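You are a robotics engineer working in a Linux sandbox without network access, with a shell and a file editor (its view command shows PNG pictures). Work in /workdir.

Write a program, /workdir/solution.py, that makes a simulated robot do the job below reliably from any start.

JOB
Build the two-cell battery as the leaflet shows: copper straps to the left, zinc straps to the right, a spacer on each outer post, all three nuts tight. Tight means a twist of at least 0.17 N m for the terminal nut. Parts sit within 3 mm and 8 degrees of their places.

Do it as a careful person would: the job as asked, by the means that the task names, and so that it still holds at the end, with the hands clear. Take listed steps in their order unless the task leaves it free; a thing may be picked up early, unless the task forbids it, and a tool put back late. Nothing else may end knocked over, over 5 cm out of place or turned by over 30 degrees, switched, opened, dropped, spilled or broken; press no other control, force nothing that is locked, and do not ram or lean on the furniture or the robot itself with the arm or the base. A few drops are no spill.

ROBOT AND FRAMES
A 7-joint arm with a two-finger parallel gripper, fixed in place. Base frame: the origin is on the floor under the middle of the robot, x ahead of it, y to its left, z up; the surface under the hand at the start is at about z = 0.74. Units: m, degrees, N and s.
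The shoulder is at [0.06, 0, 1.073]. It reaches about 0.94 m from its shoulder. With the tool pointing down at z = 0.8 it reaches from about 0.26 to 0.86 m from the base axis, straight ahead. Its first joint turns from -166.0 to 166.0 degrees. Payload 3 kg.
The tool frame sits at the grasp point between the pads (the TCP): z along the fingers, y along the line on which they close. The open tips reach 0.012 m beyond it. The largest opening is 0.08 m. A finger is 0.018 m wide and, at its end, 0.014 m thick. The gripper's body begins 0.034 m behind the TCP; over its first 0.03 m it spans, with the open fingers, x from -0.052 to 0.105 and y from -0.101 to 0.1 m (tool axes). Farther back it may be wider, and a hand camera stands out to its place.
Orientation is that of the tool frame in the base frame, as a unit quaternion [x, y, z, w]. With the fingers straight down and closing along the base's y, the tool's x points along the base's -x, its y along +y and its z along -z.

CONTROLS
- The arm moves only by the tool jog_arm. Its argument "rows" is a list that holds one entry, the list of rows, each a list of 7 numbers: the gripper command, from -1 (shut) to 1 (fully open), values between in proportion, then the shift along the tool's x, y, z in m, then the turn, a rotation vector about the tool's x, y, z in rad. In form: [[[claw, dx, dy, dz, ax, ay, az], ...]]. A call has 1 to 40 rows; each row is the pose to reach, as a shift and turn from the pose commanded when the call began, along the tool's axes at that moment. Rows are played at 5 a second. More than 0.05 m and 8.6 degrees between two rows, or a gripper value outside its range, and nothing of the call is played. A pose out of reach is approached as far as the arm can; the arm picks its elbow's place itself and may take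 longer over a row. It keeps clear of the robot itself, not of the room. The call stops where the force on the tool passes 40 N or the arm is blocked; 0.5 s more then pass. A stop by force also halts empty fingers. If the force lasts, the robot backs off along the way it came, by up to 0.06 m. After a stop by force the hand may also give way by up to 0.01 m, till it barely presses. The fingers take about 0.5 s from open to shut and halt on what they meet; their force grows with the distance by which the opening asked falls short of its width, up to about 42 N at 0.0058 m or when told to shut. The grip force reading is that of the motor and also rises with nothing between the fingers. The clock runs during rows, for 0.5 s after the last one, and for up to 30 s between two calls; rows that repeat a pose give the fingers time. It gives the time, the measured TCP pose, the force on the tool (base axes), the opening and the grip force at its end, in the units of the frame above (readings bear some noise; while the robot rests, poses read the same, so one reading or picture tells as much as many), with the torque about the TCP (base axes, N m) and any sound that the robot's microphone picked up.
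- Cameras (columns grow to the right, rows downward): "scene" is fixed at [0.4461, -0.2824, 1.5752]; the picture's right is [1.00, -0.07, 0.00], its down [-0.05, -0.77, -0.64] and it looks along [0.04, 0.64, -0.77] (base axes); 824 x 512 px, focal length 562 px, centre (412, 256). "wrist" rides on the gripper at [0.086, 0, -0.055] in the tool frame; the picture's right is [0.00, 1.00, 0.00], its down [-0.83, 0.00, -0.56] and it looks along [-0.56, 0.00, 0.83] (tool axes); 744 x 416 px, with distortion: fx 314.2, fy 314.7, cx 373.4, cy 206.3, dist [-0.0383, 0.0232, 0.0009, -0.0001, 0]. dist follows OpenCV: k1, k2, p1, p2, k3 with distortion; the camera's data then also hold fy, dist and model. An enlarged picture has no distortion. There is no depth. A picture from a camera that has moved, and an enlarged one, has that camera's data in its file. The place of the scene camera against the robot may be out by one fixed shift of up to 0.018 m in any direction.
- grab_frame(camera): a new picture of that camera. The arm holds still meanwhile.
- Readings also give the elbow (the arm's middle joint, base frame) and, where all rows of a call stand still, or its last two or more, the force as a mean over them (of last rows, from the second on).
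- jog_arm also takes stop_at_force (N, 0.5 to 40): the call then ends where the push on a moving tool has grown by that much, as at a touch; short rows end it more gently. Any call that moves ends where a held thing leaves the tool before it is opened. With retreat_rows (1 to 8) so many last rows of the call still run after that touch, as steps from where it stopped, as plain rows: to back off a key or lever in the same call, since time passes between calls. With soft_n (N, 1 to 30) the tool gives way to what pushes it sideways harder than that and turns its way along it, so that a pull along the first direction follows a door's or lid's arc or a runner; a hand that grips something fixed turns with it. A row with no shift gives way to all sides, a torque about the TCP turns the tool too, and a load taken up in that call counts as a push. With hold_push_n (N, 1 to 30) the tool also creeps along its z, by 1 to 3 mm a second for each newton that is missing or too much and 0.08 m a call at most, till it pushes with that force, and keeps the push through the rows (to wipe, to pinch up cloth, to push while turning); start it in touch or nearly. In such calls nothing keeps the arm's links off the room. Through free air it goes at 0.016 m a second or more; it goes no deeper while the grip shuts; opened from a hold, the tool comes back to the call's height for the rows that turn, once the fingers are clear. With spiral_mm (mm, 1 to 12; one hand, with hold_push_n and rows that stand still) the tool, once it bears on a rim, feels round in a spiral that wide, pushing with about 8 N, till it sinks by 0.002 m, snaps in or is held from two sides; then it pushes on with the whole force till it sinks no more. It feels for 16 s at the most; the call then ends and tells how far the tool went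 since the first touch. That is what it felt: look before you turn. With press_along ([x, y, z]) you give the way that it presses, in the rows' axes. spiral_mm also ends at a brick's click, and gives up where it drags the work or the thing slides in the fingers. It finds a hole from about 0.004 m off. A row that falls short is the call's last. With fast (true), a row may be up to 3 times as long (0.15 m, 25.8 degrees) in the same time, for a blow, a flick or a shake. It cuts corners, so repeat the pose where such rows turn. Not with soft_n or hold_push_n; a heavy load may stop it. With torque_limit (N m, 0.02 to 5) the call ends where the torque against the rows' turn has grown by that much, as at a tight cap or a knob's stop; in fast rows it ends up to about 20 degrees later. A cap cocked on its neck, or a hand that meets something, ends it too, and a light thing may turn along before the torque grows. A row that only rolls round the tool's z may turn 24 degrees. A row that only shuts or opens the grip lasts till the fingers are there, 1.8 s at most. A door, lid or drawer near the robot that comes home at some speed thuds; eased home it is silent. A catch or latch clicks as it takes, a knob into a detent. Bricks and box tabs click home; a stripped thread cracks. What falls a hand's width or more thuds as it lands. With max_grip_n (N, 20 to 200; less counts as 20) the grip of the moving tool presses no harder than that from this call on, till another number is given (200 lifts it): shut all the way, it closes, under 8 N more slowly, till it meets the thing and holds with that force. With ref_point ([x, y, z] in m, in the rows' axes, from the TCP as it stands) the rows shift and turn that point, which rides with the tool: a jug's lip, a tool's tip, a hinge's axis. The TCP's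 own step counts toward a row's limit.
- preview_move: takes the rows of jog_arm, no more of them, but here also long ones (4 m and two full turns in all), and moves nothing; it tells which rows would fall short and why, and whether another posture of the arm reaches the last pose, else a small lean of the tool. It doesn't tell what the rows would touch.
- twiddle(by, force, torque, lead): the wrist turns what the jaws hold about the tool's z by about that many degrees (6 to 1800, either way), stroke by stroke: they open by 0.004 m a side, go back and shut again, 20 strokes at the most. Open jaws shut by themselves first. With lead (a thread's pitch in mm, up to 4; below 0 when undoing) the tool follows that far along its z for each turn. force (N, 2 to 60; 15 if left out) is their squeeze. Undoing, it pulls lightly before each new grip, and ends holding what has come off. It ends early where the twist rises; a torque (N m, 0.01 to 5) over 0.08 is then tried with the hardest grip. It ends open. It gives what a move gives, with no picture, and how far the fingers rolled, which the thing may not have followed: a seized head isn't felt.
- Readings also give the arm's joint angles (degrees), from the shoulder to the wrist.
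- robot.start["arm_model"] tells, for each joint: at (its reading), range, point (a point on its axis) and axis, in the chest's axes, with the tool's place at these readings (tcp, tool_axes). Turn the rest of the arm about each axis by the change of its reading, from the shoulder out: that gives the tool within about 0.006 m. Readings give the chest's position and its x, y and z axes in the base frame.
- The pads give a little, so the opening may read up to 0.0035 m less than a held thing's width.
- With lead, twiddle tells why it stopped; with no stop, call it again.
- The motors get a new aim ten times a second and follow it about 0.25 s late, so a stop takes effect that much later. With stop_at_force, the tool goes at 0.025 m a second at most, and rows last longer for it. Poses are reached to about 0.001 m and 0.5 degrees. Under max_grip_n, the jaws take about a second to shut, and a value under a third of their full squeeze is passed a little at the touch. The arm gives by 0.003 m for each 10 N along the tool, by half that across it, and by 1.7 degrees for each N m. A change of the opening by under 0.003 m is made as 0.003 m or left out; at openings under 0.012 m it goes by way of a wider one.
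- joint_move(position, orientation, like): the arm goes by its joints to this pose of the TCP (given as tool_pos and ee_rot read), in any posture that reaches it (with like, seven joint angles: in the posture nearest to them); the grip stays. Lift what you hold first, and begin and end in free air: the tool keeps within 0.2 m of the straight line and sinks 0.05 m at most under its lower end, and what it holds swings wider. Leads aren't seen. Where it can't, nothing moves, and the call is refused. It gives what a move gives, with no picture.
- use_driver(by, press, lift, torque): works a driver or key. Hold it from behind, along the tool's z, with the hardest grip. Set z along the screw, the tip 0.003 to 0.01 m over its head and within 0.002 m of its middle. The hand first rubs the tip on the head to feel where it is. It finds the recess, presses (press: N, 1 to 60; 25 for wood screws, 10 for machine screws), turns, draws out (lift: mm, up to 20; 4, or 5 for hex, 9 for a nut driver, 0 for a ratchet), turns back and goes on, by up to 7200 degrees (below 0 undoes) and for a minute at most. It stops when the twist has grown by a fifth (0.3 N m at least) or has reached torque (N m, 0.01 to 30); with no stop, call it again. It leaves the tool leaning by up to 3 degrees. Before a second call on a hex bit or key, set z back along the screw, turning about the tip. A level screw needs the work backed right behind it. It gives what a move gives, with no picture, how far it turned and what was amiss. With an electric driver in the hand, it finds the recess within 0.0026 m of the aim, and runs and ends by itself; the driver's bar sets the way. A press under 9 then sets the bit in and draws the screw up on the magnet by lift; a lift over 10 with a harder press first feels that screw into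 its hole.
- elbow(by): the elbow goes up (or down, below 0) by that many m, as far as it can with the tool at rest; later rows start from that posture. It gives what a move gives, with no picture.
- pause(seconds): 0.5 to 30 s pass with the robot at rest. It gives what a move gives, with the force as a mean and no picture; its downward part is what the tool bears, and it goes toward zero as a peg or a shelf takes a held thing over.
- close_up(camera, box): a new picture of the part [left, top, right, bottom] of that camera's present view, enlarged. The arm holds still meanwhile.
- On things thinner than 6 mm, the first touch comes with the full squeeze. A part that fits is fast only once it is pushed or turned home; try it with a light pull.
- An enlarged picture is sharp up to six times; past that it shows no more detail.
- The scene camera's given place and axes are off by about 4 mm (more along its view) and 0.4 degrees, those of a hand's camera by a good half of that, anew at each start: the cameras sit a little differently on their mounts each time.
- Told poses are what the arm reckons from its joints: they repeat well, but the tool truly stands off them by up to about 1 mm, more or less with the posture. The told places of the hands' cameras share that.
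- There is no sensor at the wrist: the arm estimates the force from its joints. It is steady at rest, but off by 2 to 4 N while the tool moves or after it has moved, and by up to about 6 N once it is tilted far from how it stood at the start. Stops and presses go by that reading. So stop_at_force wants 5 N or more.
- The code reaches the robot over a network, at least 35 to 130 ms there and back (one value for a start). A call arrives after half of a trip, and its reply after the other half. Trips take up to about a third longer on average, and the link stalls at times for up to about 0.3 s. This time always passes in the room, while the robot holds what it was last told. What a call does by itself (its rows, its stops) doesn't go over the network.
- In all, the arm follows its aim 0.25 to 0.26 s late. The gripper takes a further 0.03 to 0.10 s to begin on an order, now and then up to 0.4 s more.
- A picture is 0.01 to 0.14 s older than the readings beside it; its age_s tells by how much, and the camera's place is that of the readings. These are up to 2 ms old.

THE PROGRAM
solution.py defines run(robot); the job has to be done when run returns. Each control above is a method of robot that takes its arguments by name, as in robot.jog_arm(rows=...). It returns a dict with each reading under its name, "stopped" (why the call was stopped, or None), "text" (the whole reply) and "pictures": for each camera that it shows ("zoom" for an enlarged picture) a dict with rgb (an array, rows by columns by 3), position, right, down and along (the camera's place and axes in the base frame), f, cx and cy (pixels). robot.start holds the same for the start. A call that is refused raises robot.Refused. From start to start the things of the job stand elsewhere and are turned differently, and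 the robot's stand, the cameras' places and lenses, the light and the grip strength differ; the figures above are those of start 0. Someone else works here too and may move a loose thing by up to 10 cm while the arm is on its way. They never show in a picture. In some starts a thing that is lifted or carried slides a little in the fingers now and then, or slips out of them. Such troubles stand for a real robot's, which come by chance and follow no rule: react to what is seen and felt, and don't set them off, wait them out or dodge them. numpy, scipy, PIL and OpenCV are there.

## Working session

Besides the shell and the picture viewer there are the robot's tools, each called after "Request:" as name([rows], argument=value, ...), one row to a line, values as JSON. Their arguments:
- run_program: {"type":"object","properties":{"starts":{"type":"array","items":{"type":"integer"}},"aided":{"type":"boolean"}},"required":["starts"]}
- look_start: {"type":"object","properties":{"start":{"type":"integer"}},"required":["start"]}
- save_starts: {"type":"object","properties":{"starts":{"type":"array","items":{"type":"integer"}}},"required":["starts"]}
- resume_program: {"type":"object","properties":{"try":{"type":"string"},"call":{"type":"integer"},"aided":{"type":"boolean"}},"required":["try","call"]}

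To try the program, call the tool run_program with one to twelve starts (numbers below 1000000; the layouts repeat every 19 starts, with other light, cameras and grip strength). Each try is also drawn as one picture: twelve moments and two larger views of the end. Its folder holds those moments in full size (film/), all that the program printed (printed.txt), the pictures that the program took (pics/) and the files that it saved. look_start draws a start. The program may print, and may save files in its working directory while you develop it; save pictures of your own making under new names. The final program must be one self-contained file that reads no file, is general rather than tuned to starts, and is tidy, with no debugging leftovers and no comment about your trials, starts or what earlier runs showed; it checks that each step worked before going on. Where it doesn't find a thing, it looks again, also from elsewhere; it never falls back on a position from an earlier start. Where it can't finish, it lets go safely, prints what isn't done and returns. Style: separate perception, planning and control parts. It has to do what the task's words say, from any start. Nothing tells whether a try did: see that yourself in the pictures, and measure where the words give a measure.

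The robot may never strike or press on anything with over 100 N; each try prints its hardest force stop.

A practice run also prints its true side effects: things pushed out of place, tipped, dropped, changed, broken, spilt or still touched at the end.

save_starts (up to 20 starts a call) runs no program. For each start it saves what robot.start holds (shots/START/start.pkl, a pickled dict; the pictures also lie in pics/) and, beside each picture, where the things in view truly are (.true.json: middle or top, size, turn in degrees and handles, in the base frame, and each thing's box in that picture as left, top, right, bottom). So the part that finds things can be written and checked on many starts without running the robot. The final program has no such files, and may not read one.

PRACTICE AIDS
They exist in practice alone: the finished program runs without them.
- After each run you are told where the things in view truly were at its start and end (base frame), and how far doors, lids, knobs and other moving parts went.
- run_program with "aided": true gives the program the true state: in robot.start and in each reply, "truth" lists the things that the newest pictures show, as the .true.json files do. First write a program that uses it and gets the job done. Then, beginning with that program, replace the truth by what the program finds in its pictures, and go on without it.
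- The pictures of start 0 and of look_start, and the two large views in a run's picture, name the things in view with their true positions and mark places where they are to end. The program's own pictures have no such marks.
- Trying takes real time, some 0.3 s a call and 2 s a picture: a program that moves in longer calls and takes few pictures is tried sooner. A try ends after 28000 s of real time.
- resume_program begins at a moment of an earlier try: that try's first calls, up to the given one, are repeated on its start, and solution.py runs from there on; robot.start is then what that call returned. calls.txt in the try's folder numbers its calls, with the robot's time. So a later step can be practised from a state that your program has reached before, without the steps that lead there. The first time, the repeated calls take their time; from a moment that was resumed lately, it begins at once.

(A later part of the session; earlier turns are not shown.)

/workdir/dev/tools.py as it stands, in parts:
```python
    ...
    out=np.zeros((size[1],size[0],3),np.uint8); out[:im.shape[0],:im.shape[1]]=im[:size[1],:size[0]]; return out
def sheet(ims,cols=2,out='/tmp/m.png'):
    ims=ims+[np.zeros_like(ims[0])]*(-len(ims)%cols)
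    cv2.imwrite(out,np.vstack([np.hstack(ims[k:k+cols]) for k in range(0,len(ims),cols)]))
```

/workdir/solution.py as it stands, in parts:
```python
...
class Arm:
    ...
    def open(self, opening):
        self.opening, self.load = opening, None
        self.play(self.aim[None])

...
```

View /workdir/runs/042_start211/film.png

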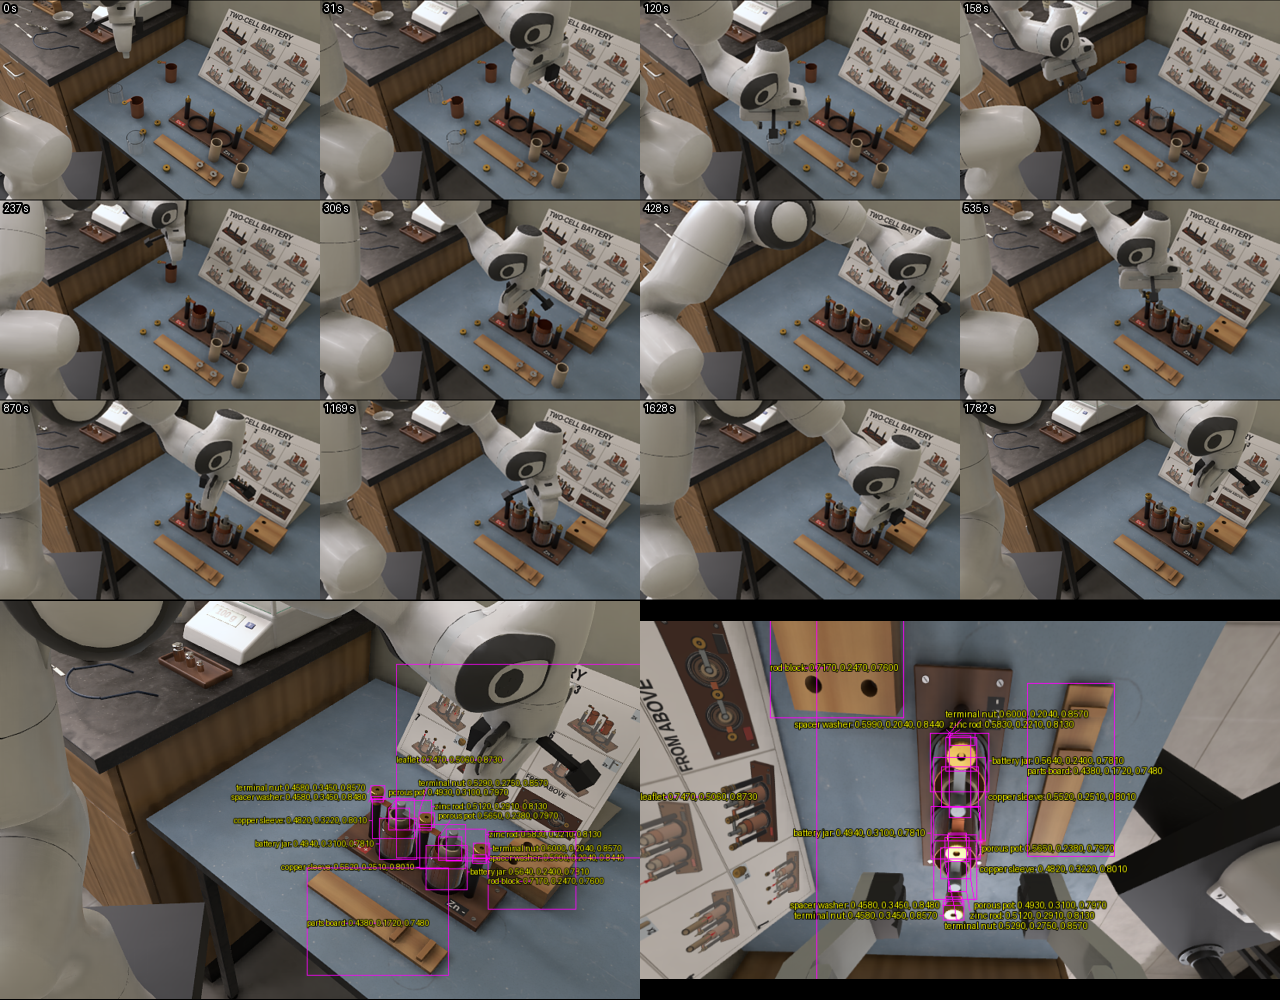

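```bash
cd /workdir; python - <<'EOF'
import os,cv2,numpy as np
def pics(run):
    calls=[l.split() for l in open(f'runs/{run}/calls.txt')]
    cl=[(int(c[0]),c[1]) for c in calls if c[3].startswith('close')]
    names=sorted(f for f in os.listdir(f'runs/{run}/pics') if f.endswith('zoom.png'))
    return list(zip(cl,names))
a=[(f'runs/042_start211/pics/{n}',f'211 call {c}') for (c,t),n in pics('042_start211') if 212<=c<=224]
b=[(f'runs/042_start210/pics/{n}',f'210 call {c}') for (c,t),n in pics('042_start210') if 229<=c<=240][:1]
ims=[]
for p,l in a+b:
    im=cv2.imread(p); s=min(500/im.shape[1],300/im.shape[0]); im=cv2.resize(im,None,fx=s,fy=s,interpolation=cv2.INTER_AREA)
    c=np.zeros((300,500,3),np.uint8); c[:im.shape[0],:im.shape[1]]=im; cv2.putText(c,l,(5,20),0,.7,(0,255,255),2); ims.append(c)
while len(ims)%3: ims.append(np.zeros((300,500,3),np.uint8))
cv2.imwrite('/tmp/m.png',np.vstack([np.hstack(ims[i:i+3]) for i in range(0,len(ims),3)]))
EOF
cmp solution.py runs/042_start211/solution.py && cmp solution.py runs/040_start193/solution.py && echo same; cat runs/042_start211/calls.txt | awk '{d=$2-p; p=$2; if ($4!="twiddle" && $4!="close_up" && d>7) print $0, d}' | head
```

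```text
same
15 30.8 s jog_arm 8.8
21 69.3 s jog_arm 30.5
33 111.4 s jog_arm 27.3
35 120.2 s jog_arm 8.7
51 158.4 s jog_arm 7.7
66 194.9 s jog_arm 7.1
108 285.5 s jog_arm 13.4
125 324.2 s jog_arm 9.6
140 359.1 s jog_arm 7.2
```

View /tmp/m.png

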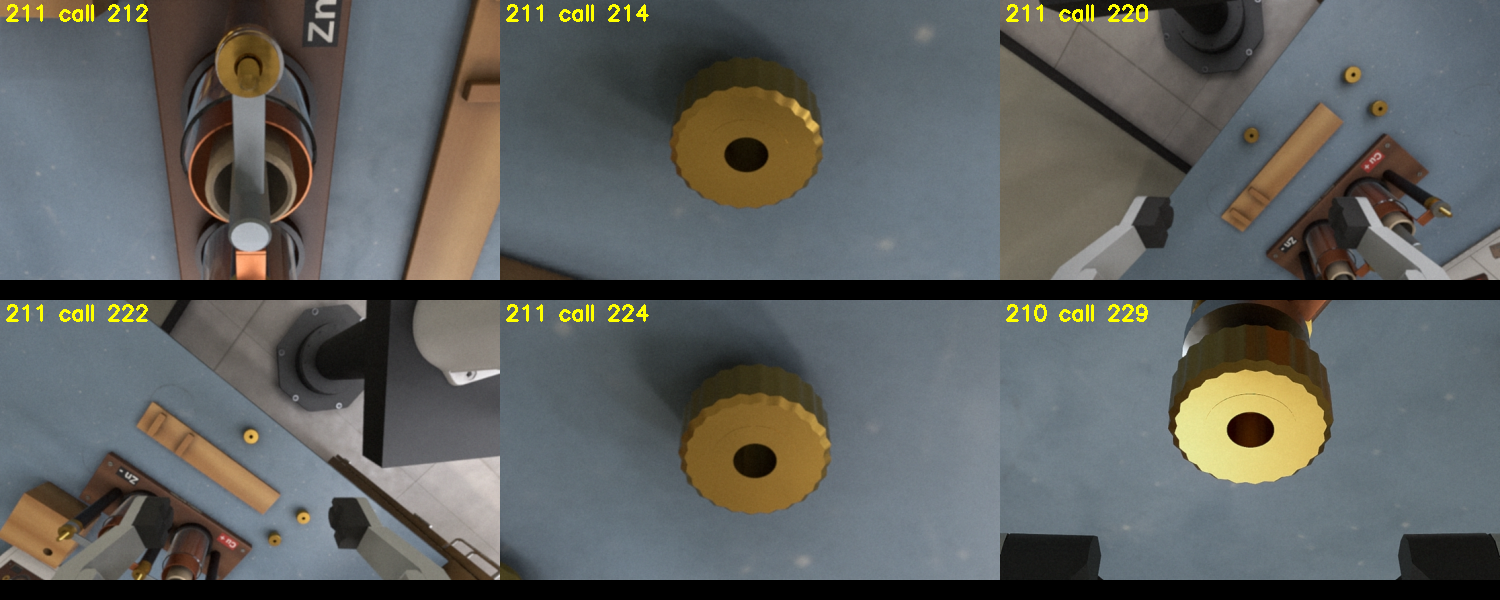

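```bash
cd /workdir; cp solution.py dev/final_v7.py; cat dev/stub.py; echo ------; cat dev/resume_stub.py; echo -----; sed -n 1,70p dev/harness.py | cut -c1-200
```

```text
import sys; sys.path.insert(0,'/workdir/dev')
import harness, main
harness.DROP={}
harness.MOCK=None
def run(robot): harness.run(main,robot)
------
import sys; sys.path.insert(0,'/workdir/dev')
import harness, main as M, pickle, json, numpy as np, traceback
harness.MOCK=['none']
RUN,SCENE,CAM,TODO='031_start173','032_start173/scene_150.pkl','032_start173/v030.pkl',8
def run(robot):
    d=json.load(open(f'/workdir/runs/{RUN}/pics/000_wrist.json')); d['rgb']=np.zeros((416,744,3),np.uint8)
    robot.start.setdefault('pictures',{})['wrist']=d
    spy=harness.setup(M,robot)
    S={s.name:s for s in (*M.PARTS,M.BASE,M.BOARD,M.BLOCK,M.LEAFLET)}
    sc=pickle.load(open('/workdir/runs/'+SCENE,'rb')); p=pickle.load(open('/workdir/runs/'+CAM,'rb'))
    scene=M.Scene(sc['table'],sc['size'],[M.Thing(S[n],T,s) for (n,T),s in zip(sc['things'],sc['settled'])],sc['sockets'])
    scene.take([r for r in scene.loose(M.ROD) if r.pose[0,3]>.7][0])
    b=M.Builder(spy); b.arm.camera.seat=p['seat']; b.arm.camera.cast=p['cast']
    b.lookout.scene=scene; b.lookout.base=scene.all(M.BASE)[0]; b.todo=b.todo[TODO:]; b.setbacks=1
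    b.lookout.survey=lambda: b.lookout.look_around(b.arm.tool[:3,3])
    try: b.build()
    except Exception: traceback.print_exc(file=sys.stdout)
    b.withdraw(); print('left',[s.name for s in b.todo],file=harness.OUT)
-----
"""Development wrapper: logs calls, saves views, logs fits against the truth."""
import sys,time,pickle,cv2,numpy as np,os,resource,traceback
sys.path.insert(0,'/workdir/dev')
cv2.setNumThreads(1)
np.set_printoptions(precision=4,suppress=True,linewidth=200)
OUT=sys.stdout
DROP={}; MOCK=None; TILT=0
class Spy:
    def __init__(s,robot): s.r=robot; s.start=robot.start; s.Refused=robot.Refused; s.n=0; s.last=robot.start; s.truth=robot.start.get('truth'); s.t=robot.start['t']; s.armed=False; s.rng=np.random.de
    def __getattr__(s,name):
        f=getattr(s.r,name)
        def call(**kw):
            if name=='jog_arm' and s.armed and len(kw)==1 and len(kw['rows'][0])>8:
                s.armed=False; rows=kw['rows'][0]; w=s.last['width']
                far=np.linalg.norm(np.array(rows)[:,1:4],axis=1)
                k=int(np.argmax(far>min(s.rng.choice([.05,.06,.07,.08] if TILT else [.03,.05,.07,.09,.11,.12]),far.max()-1e-6)))
                k=min(k,len(rows)-4); claw=min(1,2*(w+.012)/.08-1)
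                print('INJECT at',far[k].round(3))
                if TILT:
                    from scipy.spatial.transform import Rotation as R
                    x=rows[k]; R0=R.from_rotvec(x[4:])
                    tl=[[x[0]]+x[1:4]+(R0*R.from_rotvec([0,np.radians(a),0])).as_rotvec().tolist() for a in np.arange(1,5)*TILT/4]
                    r=f(rows=[rows[:k+1]+tl+[[claw]+tl[-1][1:]]*4+[[-1]+tl[-1][1:]]*3]); s.n+=1; s.last=r
                else: r=f(rows=[rows[:k]+[[claw]+x[1:] for x in rows[k:k+3]]+[[-1]+rows[k+2][1:]]*3]); s.n+=1; s.last=r
                r=dict(r); r['stopped']='the held thing left the tool'; return r
            r=f(**kw); s.n+=1
            if 'tool_pos' in r: s.last=r
            if r.get('truth'): s.truth=r['truth']
            if name not in('close_up','preview_move'):
                o={k:v for k,v in kw.items() if k!='rows'}
                extra={k:v for k,v in r.items() if k not in STD}
                o.pop('press_along',0)
                print('#%d %s n=%d %s t=%.0f p=%s F=%s M=%.2f g=%.0f w=%.4f j=%s %s %s'%(s.n,name[:3],len(kw.get('rows',[[]])[0]),o or '',r['t'],r['tool_pos'],r['wrist_force'],r['moment'][2],r['grip_f
            return r
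        return call
STD={'stopped','text','t','tool_pos','ee_rot','wrist_force','moment','width','grip_force','joint angles','elbow','chest position','chest axes','pictures','truth','scene','wrist','mean force',"joints a
TN={'jar':'battery jar','copper sleeve':'copper sleeve','porous pot':'porous pot','zinc rod':'zinc rod','spacer':'spacer washer','nut':'terminal nut','parts board':'parts board','rod block':'rod block
def mm(v): return '['+' '.join('%.1f'%(1000*x) for x in v)+']'
def setup(M,robot):
    sys.stdout=open('log.txt','w',buffering=1)
    spy=Spy(robot); look=M.Arm.look; count=[0]
    def logged(self,points=None):
        v=look(self,points); v.name='v%03d'%count[0]; count[0]+=1
        cv2.imwrite(v.name+'.png',v.rgb[:,:,::-1],[cv2.IMWRITE_PNG_COMPRESSION,1])
        pickle.dump(dict(position=v.told[:3,3],right=v.told[:3,0],down=v.told[:3,1],along=v.told[:3,2],f=v.f,cx=v.centre[0]+.5,cy=v.centre[1]+.5,tp=self.tool[:3,3],tR=self.tool[:3,:3],w=self.width,tru
        print('#%d look %s f=%.0f'%(spy.n,v.name,v.f)); return v
    M.Arm.look=logged
    def versus(shape,T):
        c=[t for t in spy.truth or [] if t['name']==TN.get(shape.name)]
        if not c: return ''
        P=M.apply(T,shape.hull); mid=(P.min(0)+P.max(0))/2
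        if shape.lug and M.lean(T)<10: mid=M.apply(T,(shape.hull.min(0)+shape.hull.max(0))/2)
        t=min(c,key=lambda t:np.linalg.norm(mid-t['centre']))
        s='TRUTH d=%s tilt %s'%(mm(mid-t['centre']),t['tilt'])
        if shape.lug: s+=' dyaw %.1f'%M.wrap(M.bearing(T[:3,0])-t['yaw']-(180 if shape is M.SLEEVE else 0))
        return s
    depth=[0]; fits=[]
    def traced(name):
        f=getattr(M,name)
        def g(*a,**k):
            depth[0]+=1
            try: r=f(*a,**k)
            finally: depth[0]-=1
            if depth[0]==0:
                shape=a[0]
                if name=='search':
                    print('  search',shape.name,'anyhow' if len(a)>4 and a[4] else '',' | '.join('q%.2f s%.1f %s l%.0f %s'%(x.quality,x.seen,x.pose[:3,3].round(3),M.lean(x.pose),versus(shape,x.pose)) 
                elif name!='calibrate':
                    guess,views=(a[1]@a[2],[a[3]]) if name=='locate_held' else (a[1],a[2])
                    d=M.invert(guess)@r.pose
```

```bash
cd /workdir; sed 's/harness.MOCK=None/harness.MOCK=["none"]/' dev/stub.py > solution.py; cat solution.py
```

```text
import sys; sys.path.insert(0,'/workdir/dev')
import harness, main
harness.DROP={}
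harness.MOCK=["none"]
def run(robot): harness.run(main,robot)
```

Request:
run_program(starts=[211], aided=true)

```text
start 211: the program ran to its end; ended at 708 s after 313 calls; force stops 0; side effects: none; picture: runs/043_start211/film.png
truly, at the start (base frame, m): battery jar middle [0.191, 0.472, 0.769], turned 12.0 degrees; copper sleeve middle [0.402, 0.591, 0.785], turned -10.0 degrees; porous pot middle [0.525, 0.171, 0.781], turned 120.0 degrees; zinc rod middle [0.699, 0.228, 0.797], turned -46.0 degrees; spacer washer middle [0.474, 0.137, 0.758], turned -45.0 degrees; battery jar middle [0.276, 0.224, 0.769], turned -133.0 degrees; copper sleeve middle [0.264, 0.375, 0.785], turned 36.0 degrees; porous pot middle [0.579, 0.078, 0.781], turned -73.0 degrees; zinc rod middle [0.737, 0.264, 0.797], turned -46.0 degrees; spacer washer middle [0.509, 0.102, 0.758], turned -45.0 degrees; terminal nut middle [0.351, 0.327, 0.747], turned -33.0 degrees; terminal nut middle [0.298, 0.287, 0.747], turned -140.0 degrees; terminal nut middle [0.371, 0.135, 0.747], turned -72.0 degrees; 20 g calibration weight middle [0.127, 0.693, 0.916], turned -45.0 degrees; weight tray middle [0.113, 0.707, 0.907], turned -45.0 degrees; 50 g calibration weight middle [0.104, 0.716, 0.92], turned -45.0 degrees
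truly, at the end (base frame, m): battery jar middle [0.564, 0.239, 0.781], turned -1.0 degrees; copper sleeve middle [0.552, 0.252, 0.801], turned -45.0 degrees; porous pot middle [0.494, 0.309, 0.797], turned -165.0 degrees; zinc rod middle [0.584, 0.221, 0.813], turned -45.0 degrees; spacer washer middle [0.458, 0.346, 0.848], turned -1.0 degrees; battery jar middle [0.494, 0.31, 0.781], turned -59.0 degrees; copper sleeve middle [0.481, 0.322, 0.801], turned -45.0 degrees; porous pot middle [0.565, 0.24, 0.797], turned 1.0 degrees; zinc rod middle [0.512, 0.291, 0.813], turned -45.0 degrees; spacer washer middle [0.6, 0.203, 0.844], turned -28.0 degrees; terminal nut middle [0.6, 0.204, 0.863], turned -16.0 degrees; terminal nut middle [0.529, 0.275, 0.863], turned -167.0 degrees; terminal nut middle [0.458, 0.345, 0.863], turned -57.0 degrees; rod block middle [0.717, 0.247, 0.76], turned -48.0 degrees; parts board middle [0.438, 0.172, 0.748], turned -45.0 degrees; leaflet middle [0.747, 0.506, 0.873], turned -51.0 degrees
truly, parts that move: lab balance side door slides from 0 (shut) to 108 (open) mm: 0 at the start, 0 to 0 on the way, 0 at the end
right jar: the jar is not where it should be
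right zinc rod: the part slipped out of the fingers
The battery is built and its three nuts are tight.
real 1019 cpu 118 s 379 MB sim 708.2
```

```bash
cd /workdir; cp dev/final_v7.py solution.py; cmp solution.py runs/042_start211/solution.py && echo restored; grep -n -E "STOP|^!! " runs/043_start211/log.txt | cut -c1-330; sed -n 1,60p runs/043_start211/log.txt | cut -c1-170
```

```text
restored
88:!! right jar: the jar is not where it should be
330:#211 jog n=17  t=497 p=[0.6818, 0.2464, 0.9345] F=[-0.9, -1.3, 0.6] M=-0.05 g=34 w=0.0000 j=[58, 38, -44, 97, 30, 58, -129] STOP stopped in row 7: the held thing left the tool; the commanded pose is now the measured one {'stopped in row 7': 'the held thing left the tool; the commanded pose is now the measured one'}
331:!! right zinc rod: the part slipped out of the fingers
420:#272 jog n=12 {'stop_at_force': 8.0} t=639 p=[0.4585, 0.3444, 0.8715] F=[-0.7, -2.0, -0.7] M=0.02 g=45 w=0.0217 j=[108, 38, -67, 129, 52, 47, -84] STOP stopped in row 11: the force on the tool changed by as much as was asked; the commanded pose now lies on the row's line, as far along as the tool got {'stopped in row 11': "t
447:#289 jog n=11 {'stop_at_force': 8.0} t=669 p=[0.5287, 0.2741, 0.8721] F=[0.6, -1.1, 0.0] M=0.00 g=46 w=0.0215 j=[94, 38, -64, 126, 48, 46, -76] STOP stopped in row 11: the force on the tool changed by as much as was asked; the commanded pose now lies on the row's line, as far along as the tool got {'stopped in row 11': "the 
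474:#306 jog n=11 {'stop_at_force': 8.0} t=698 p=[0.5996, 0.203, 0.8723] F=[-0.2, 0.7, -2.1] M=0.05 g=45 w=0.0217 j=[78, 41, -60, 119, 48, 50, -70] STOP stopped in row 11: the force on the tool changed by as much as was asked; the commanded pose now lies on the row's line, as far along as the tool got {'stopped in row 11': "the 
486:!! The battery is built and its three nuts are tight.
#1 jog n=11  t=3 p=[0.4014, 0.2448, 1.253] F=[-1.2, -0.6, 1.9] M=-0.04 g=0 w=0.0800 j=[58, -20, -18, 110, -5, 97, 5]  
#2 look v000 f=311
#3 jog n=15  t=7 p=[0.6103, 0.0049, 1.0275] F=[-1.8, -1.5, -0.2] M=0.00 g=0 w=0.0800 j=[43, 14, -41, 109, -4, 74, -42]  
#4 look v001 f=311
#5 jog n=11  t=10 p=[0.4357, 0.1804, 1.0273] F=[-0.3, -2.2, 0.3] M=-0.16 g=0 w=0.0800 j=[56, -10, -27, 133, -10, 75, -11]  
#6 look v002 f=311
#7 jog n=11  t=13 p=[0.2604, 0.3564, 1.0274] F=[0.2, -2.3, -0.8] M=-0.15 g=0 w=0.0800 j=[70, -10, -11, 134, 3, 74, 13]  
#8 look v003 f=311
#9 jog n=10  t=16 p=[0.423, 0.518, 1.0265] F=[-1.4, -1.5, -0.3] M=-0.08 g=0 w=0.0800 j=[65, 30, -14, 81, 9, 89, 4]  
#10 look v004 f=311
#11 jog n=11  t=19 p=[0.5987, 0.3428, 1.0276] F=[-0.9, -1.5, 0.1] M=-0.03 g=0 w=0.0800 j=[50, 32, -22, 79, 6, 89, -17]  
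#12 look v005 f=311
#13 jog n=11  t=22 p=[0.7491, 0.1428, 1.0211] F=[-0.4, -0.3, 0.6] M=-0.05 g=0 w=0.0800 j=[29, 41, -23, 68, 8, 84, -38]  
#14 look v006 f=311
  search base  q0.65 s3.5 [0.529 0.275 0.738] l0  | q0.63 s3.5 [0.529 0.275 0.738] l0 
#15 jog n=18  t=32 p=[0.5296, 0.276, 0.9679] F=[-1.7, -0.3, 1.0] M=0.00 g=0 w=0.0800 j=[65, 8, -35, 126, 6, 47, 81]  
#16 look v007 f=311
#17 jog n=16  t=36 p=[0.5296, 0.276, 0.9676] F=[-0.5, -1.0, -0.3] M=-0.02 g=0 w=0.0800 j=[59, 8, -29, 126, 5, 47, -4]  
#18 look v008 f=311
#19 jog n=16  t=40 p=[0.5295, 0.275, 0.9672] F=[1.0, -1.3, 0.7] M=-0.14 g=0 w=0.0800 j=[51, 7, -20, 126, 4, 47, -88]  
#20 look v009 f=311
  fit_shape leaflet q0.68 s1.58 moved [-1.9 -0.9 1.2] rot [ 1.3  0.1 -1.8] lean 35.7 TRUTH d=[2.3 1.7 0.5] tilt 0
  search rod block  q0.67 s3.9 [0.718 0.246 0.74 ] l0 TRUTH d=[0.9 -1.1 0.4] tilt 0 | q0.67 s3.9 [0.718 0.246 0.74 ] l0 TRUTH d=[0.9 -1.1 0.4] tilt 0
  search parts board  q0.69 s3.9 [0.439 0.172 0.74 ] l0 TRUTH d=[0.9 -0.4 0.4] tilt 0 | q0.63 s3.9 [0.439 0.171 0.741] l0 TRUTH d=[1.3 -0.8 0.6] tilt 0
  search copper sleeve  q0.64 s3.2 [0.421 0.589 0.741] l0 TRUTH d=[1.6 0.3 1.4] tilt 0 dyaw 2.0 | q0.69 s2.2 [0.278 0.386 0.741] l0 TRUTH d=[0.7 0.1 1.1] tilt 0 dyaw 2.0
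  search porous pot  q0.71 s4.0 [0.579 0.077 0.741] l0 TRUTH d=[-0.3 -0.9 1.9] tilt 0 | q0.71 s4.0 [0.526 0.17  0.742] l0 TRUTH d=[0.5 -0.7 2.2] tilt 0
  search zinc rod  q0.66 s3.0 [0.682 0.246 0.745] l0 TRUTH d=[0.7 -0.7 0.7] tilt 0 dyaw -0.5 | q0.62 s2.4 [0.72  0.282 0.745] l0 TRUTH d=[0.4 -1.2 0.6] tilt 0 dyaw -0.7
  search nut  q0.78 s3.5 [0.371 0.135 0.74 ] l0 TRUTH d=[0.4 0.2 0.2] tilt 0 | q0.78 s3.5 [0.371 0.135 0.74 ] l0 TRUTH d=[0.3 0.2 0.2] tilt 0 | q0.77 s3.2 [0.299 0.287 0.
  search spacer  q0.75 s4.0 [0.475 0.136 0.757] l0 TRUTH d=[0.6 -0.9 0.8] tilt 0 | q0.72 s3.9 [0.51  0.101 0.757] l0 TRUTH d=[1.2 -1.1 0.6] tilt 0 | q0.72 s3.9 [0.51  0.1
  search jar  q0.57 s3.2 [0.277 0.223 0.74 ] l0 TRUTH d=[0.9 -0.6 -0.3] tilt 0
#21 jog n=12  t=70 p=[0.645, -0.0003, 1.0279] F=[-1.4, -1.7, 0.8] M=0.03 g=0 w=0.0800 j=[42, 7, -39, 120, -18, 48, -100]  
#22 look v010 f=311
#23 jog n=11  t=73 p=[0.4695, 0.1747, 1.0276] F=[0.9, -2.2, -0.5] M=0.01 g=0 w=0.0800 j=[55, -15, -24, 140, -30, 59, -67]  
#24 look v011 f=311
#25 jog n=11  t=76 p=[0.2951, 0.3505, 1.0281] F=[-0.7, -1.4, 0.4] M=0.02 g=0 w=0.0800 j=[67, -12, -5, 137, -17, 67, -44]  
#26 look v012 f=311
#27 jog n=10  t=79 p=[0.4576, 0.5122, 1.0281] F=[-0.5, -1.2, -0.7] M=-0.08 g=0 w=0.0800 j=[64, 26, -9, 88, -13, 76, -55]  
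#28 look v013 f=311
#29 jog n=11  t=82 p=[0.6325, 0.3375, 1.0276] F=[0.0, -1.7, 0.8] M=-0.15 g=0 w=0.0800 j=[47, 25, -14, 92, -14, 68, -75]  
#30 look v014 f=311
#31 jog n=11  t=85 p=[0.8062, 0.1615, 1.0272] F=[-1.6, -0.4, 0.6] M=0.07 g=0 w=0.0800 j=[28, 43, -18, 65, -7, 70, -98]  
#32 look v015 f=311
  locate rod block q0.78 s3.27 moved [-0.6 0.8 0.3] rot [-0.1  0.1 -0. ] lean 0.1 TRUTH d=[0.3 -0.3 0.6] tilt 0
  locate parts board q0.74 s3.05 moved [-0.7 0.8 -0.4] rot [0. 0. 0.] lean 0.1 
  locate copper sleeve q0.71 s1.28 moved [-1.4 1.1 -1.0] rot [-0.2 -0.1 -0.8] lean 0.2 TRUTH d=[0.2 1.6 0.4] tilt 0 dyaw 1.2
  locate copper sleeve q0.68 s3.03 moved [0.3 -1.2 -0.8] rot [-0.7 -0.2 -3.7] lean 0.5 TRUTH d=[0.5 -0.3 0.3] tilt 0 dyaw -1.7
  locate porous pot q0.68 s3.00 moved [-0.0 0.8 0.4] rot [ 0.1  0.  -0. ] lean 0.1 TRUTH d=[-0.4 -0.1 2.3] tilt 0
  locate porous pot q0.64 s4.00 moved [-0.1 1.0 0.3] rot [-0.  0.  0.] lean 0.1 TRUTH d=[0.4 0.3 2.5] tilt 0
  locate zinc rod q0.68 s2.77 moved [-0.2 0.8 0.1] rot [ 0.1  0.1 -0.5] lean 0.2 TRUTH d=[0.3 -0.2 0.8] tilt 0 dyaw -1.0
  locate zinc rod q0.67 s2.46 moved [-0.4 0.6 0.3] rot [ 0.   0.  -0.2] lean 0.0 TRUTH d=[-0.1 -0.6 0.9] tilt 0 dyaw -0.8
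  locate nut q0.77 s2.62 moved [-0.6 0.8 -0.1] rot [ 0. -0.  0.] lean 0.1 TRUTH d=[-0.2 1.0 0.1] tilt 0
  locate nut q0.83 s3.50 moved [-1.1 0.7 -0.5] rot [ 0. -0.  0.] lean 0.0 TRUTH d=[0.4 0.5 0.4] tilt 0
  locate nut q0.83 s3.42 moved [-0.7 0.7 0.3] rot [ 0.  0. -0.] lean 0.1 TRUTH d=[-0.2 0.5 0.9] tilt 0
  locate spacer q0.81 s3.72 moved [-0.7 0.8 0.1] rot [ 0.  0. -0.] lean 0.0 TRUTH d=[-0.0 -0.0 0.9] tilt 0
  locate spacer q0.80 s3.97 moved [-0.8 1.0 0.1] rot [ 0.  0. -0.] lean 0.0 TRUTH d=[0.4 -0.1 0.7] tilt 0
  locate jar q0.58 s2.83 moved [-0.9 0.3 2.8] rot [-0.1  0.2 -0. ] lean 0.1 TRUTH d=[0.0 -0.2 2.5] tilt 0
  search jar anyhow q0.56 s2.0 [0.191 0.472 0.74 ] l0 TRUTH d=[0.2 0.4 0.1] tilt 0 | q0.56 s2.0 [0.191 0.472 0.74 ] l0 TRUTH d=[0.2 0.4 0.1] tilt 0
#33 jog n=27  t=106 p=[0.2178, 0.4739, 0.8787] F=[-1.1, 0.2, 0.1] M=0.08 g=0 w=0.0800 j=[71, 16, -6, 128, 33, 53, 42]  
#34 look v016 f=886
  locate jar q0.66 s1.00 moved [0.2 -1.3 0.3] rot [-0.1 -0.   0. ] lean 0.0 TRUTH d=[0.4 -0.9 0.5] tilt 0
```

```bash
cd /workdir && cmp solution.py dev/final_v7.py && cmp solution.py runs/042_start211/solution.py && python -m py_compile solution.py && echo OK && wc -l solution.py && grep -nE "open\(|truth|pickle|imwrite|np\.save|np\.load" solution.py | head
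```

```text
OK
2361 solution.py
1807:    def open(self, opening):
1820:        self.open(openings(NUT)[1])
1833:            self.open(openings(NUT)[1])
2276:        arm.open(openings(part.shape)[1])
2341:        arm.open(min(arm.width + 2 * FINGER_GAP, WIDEST))
```

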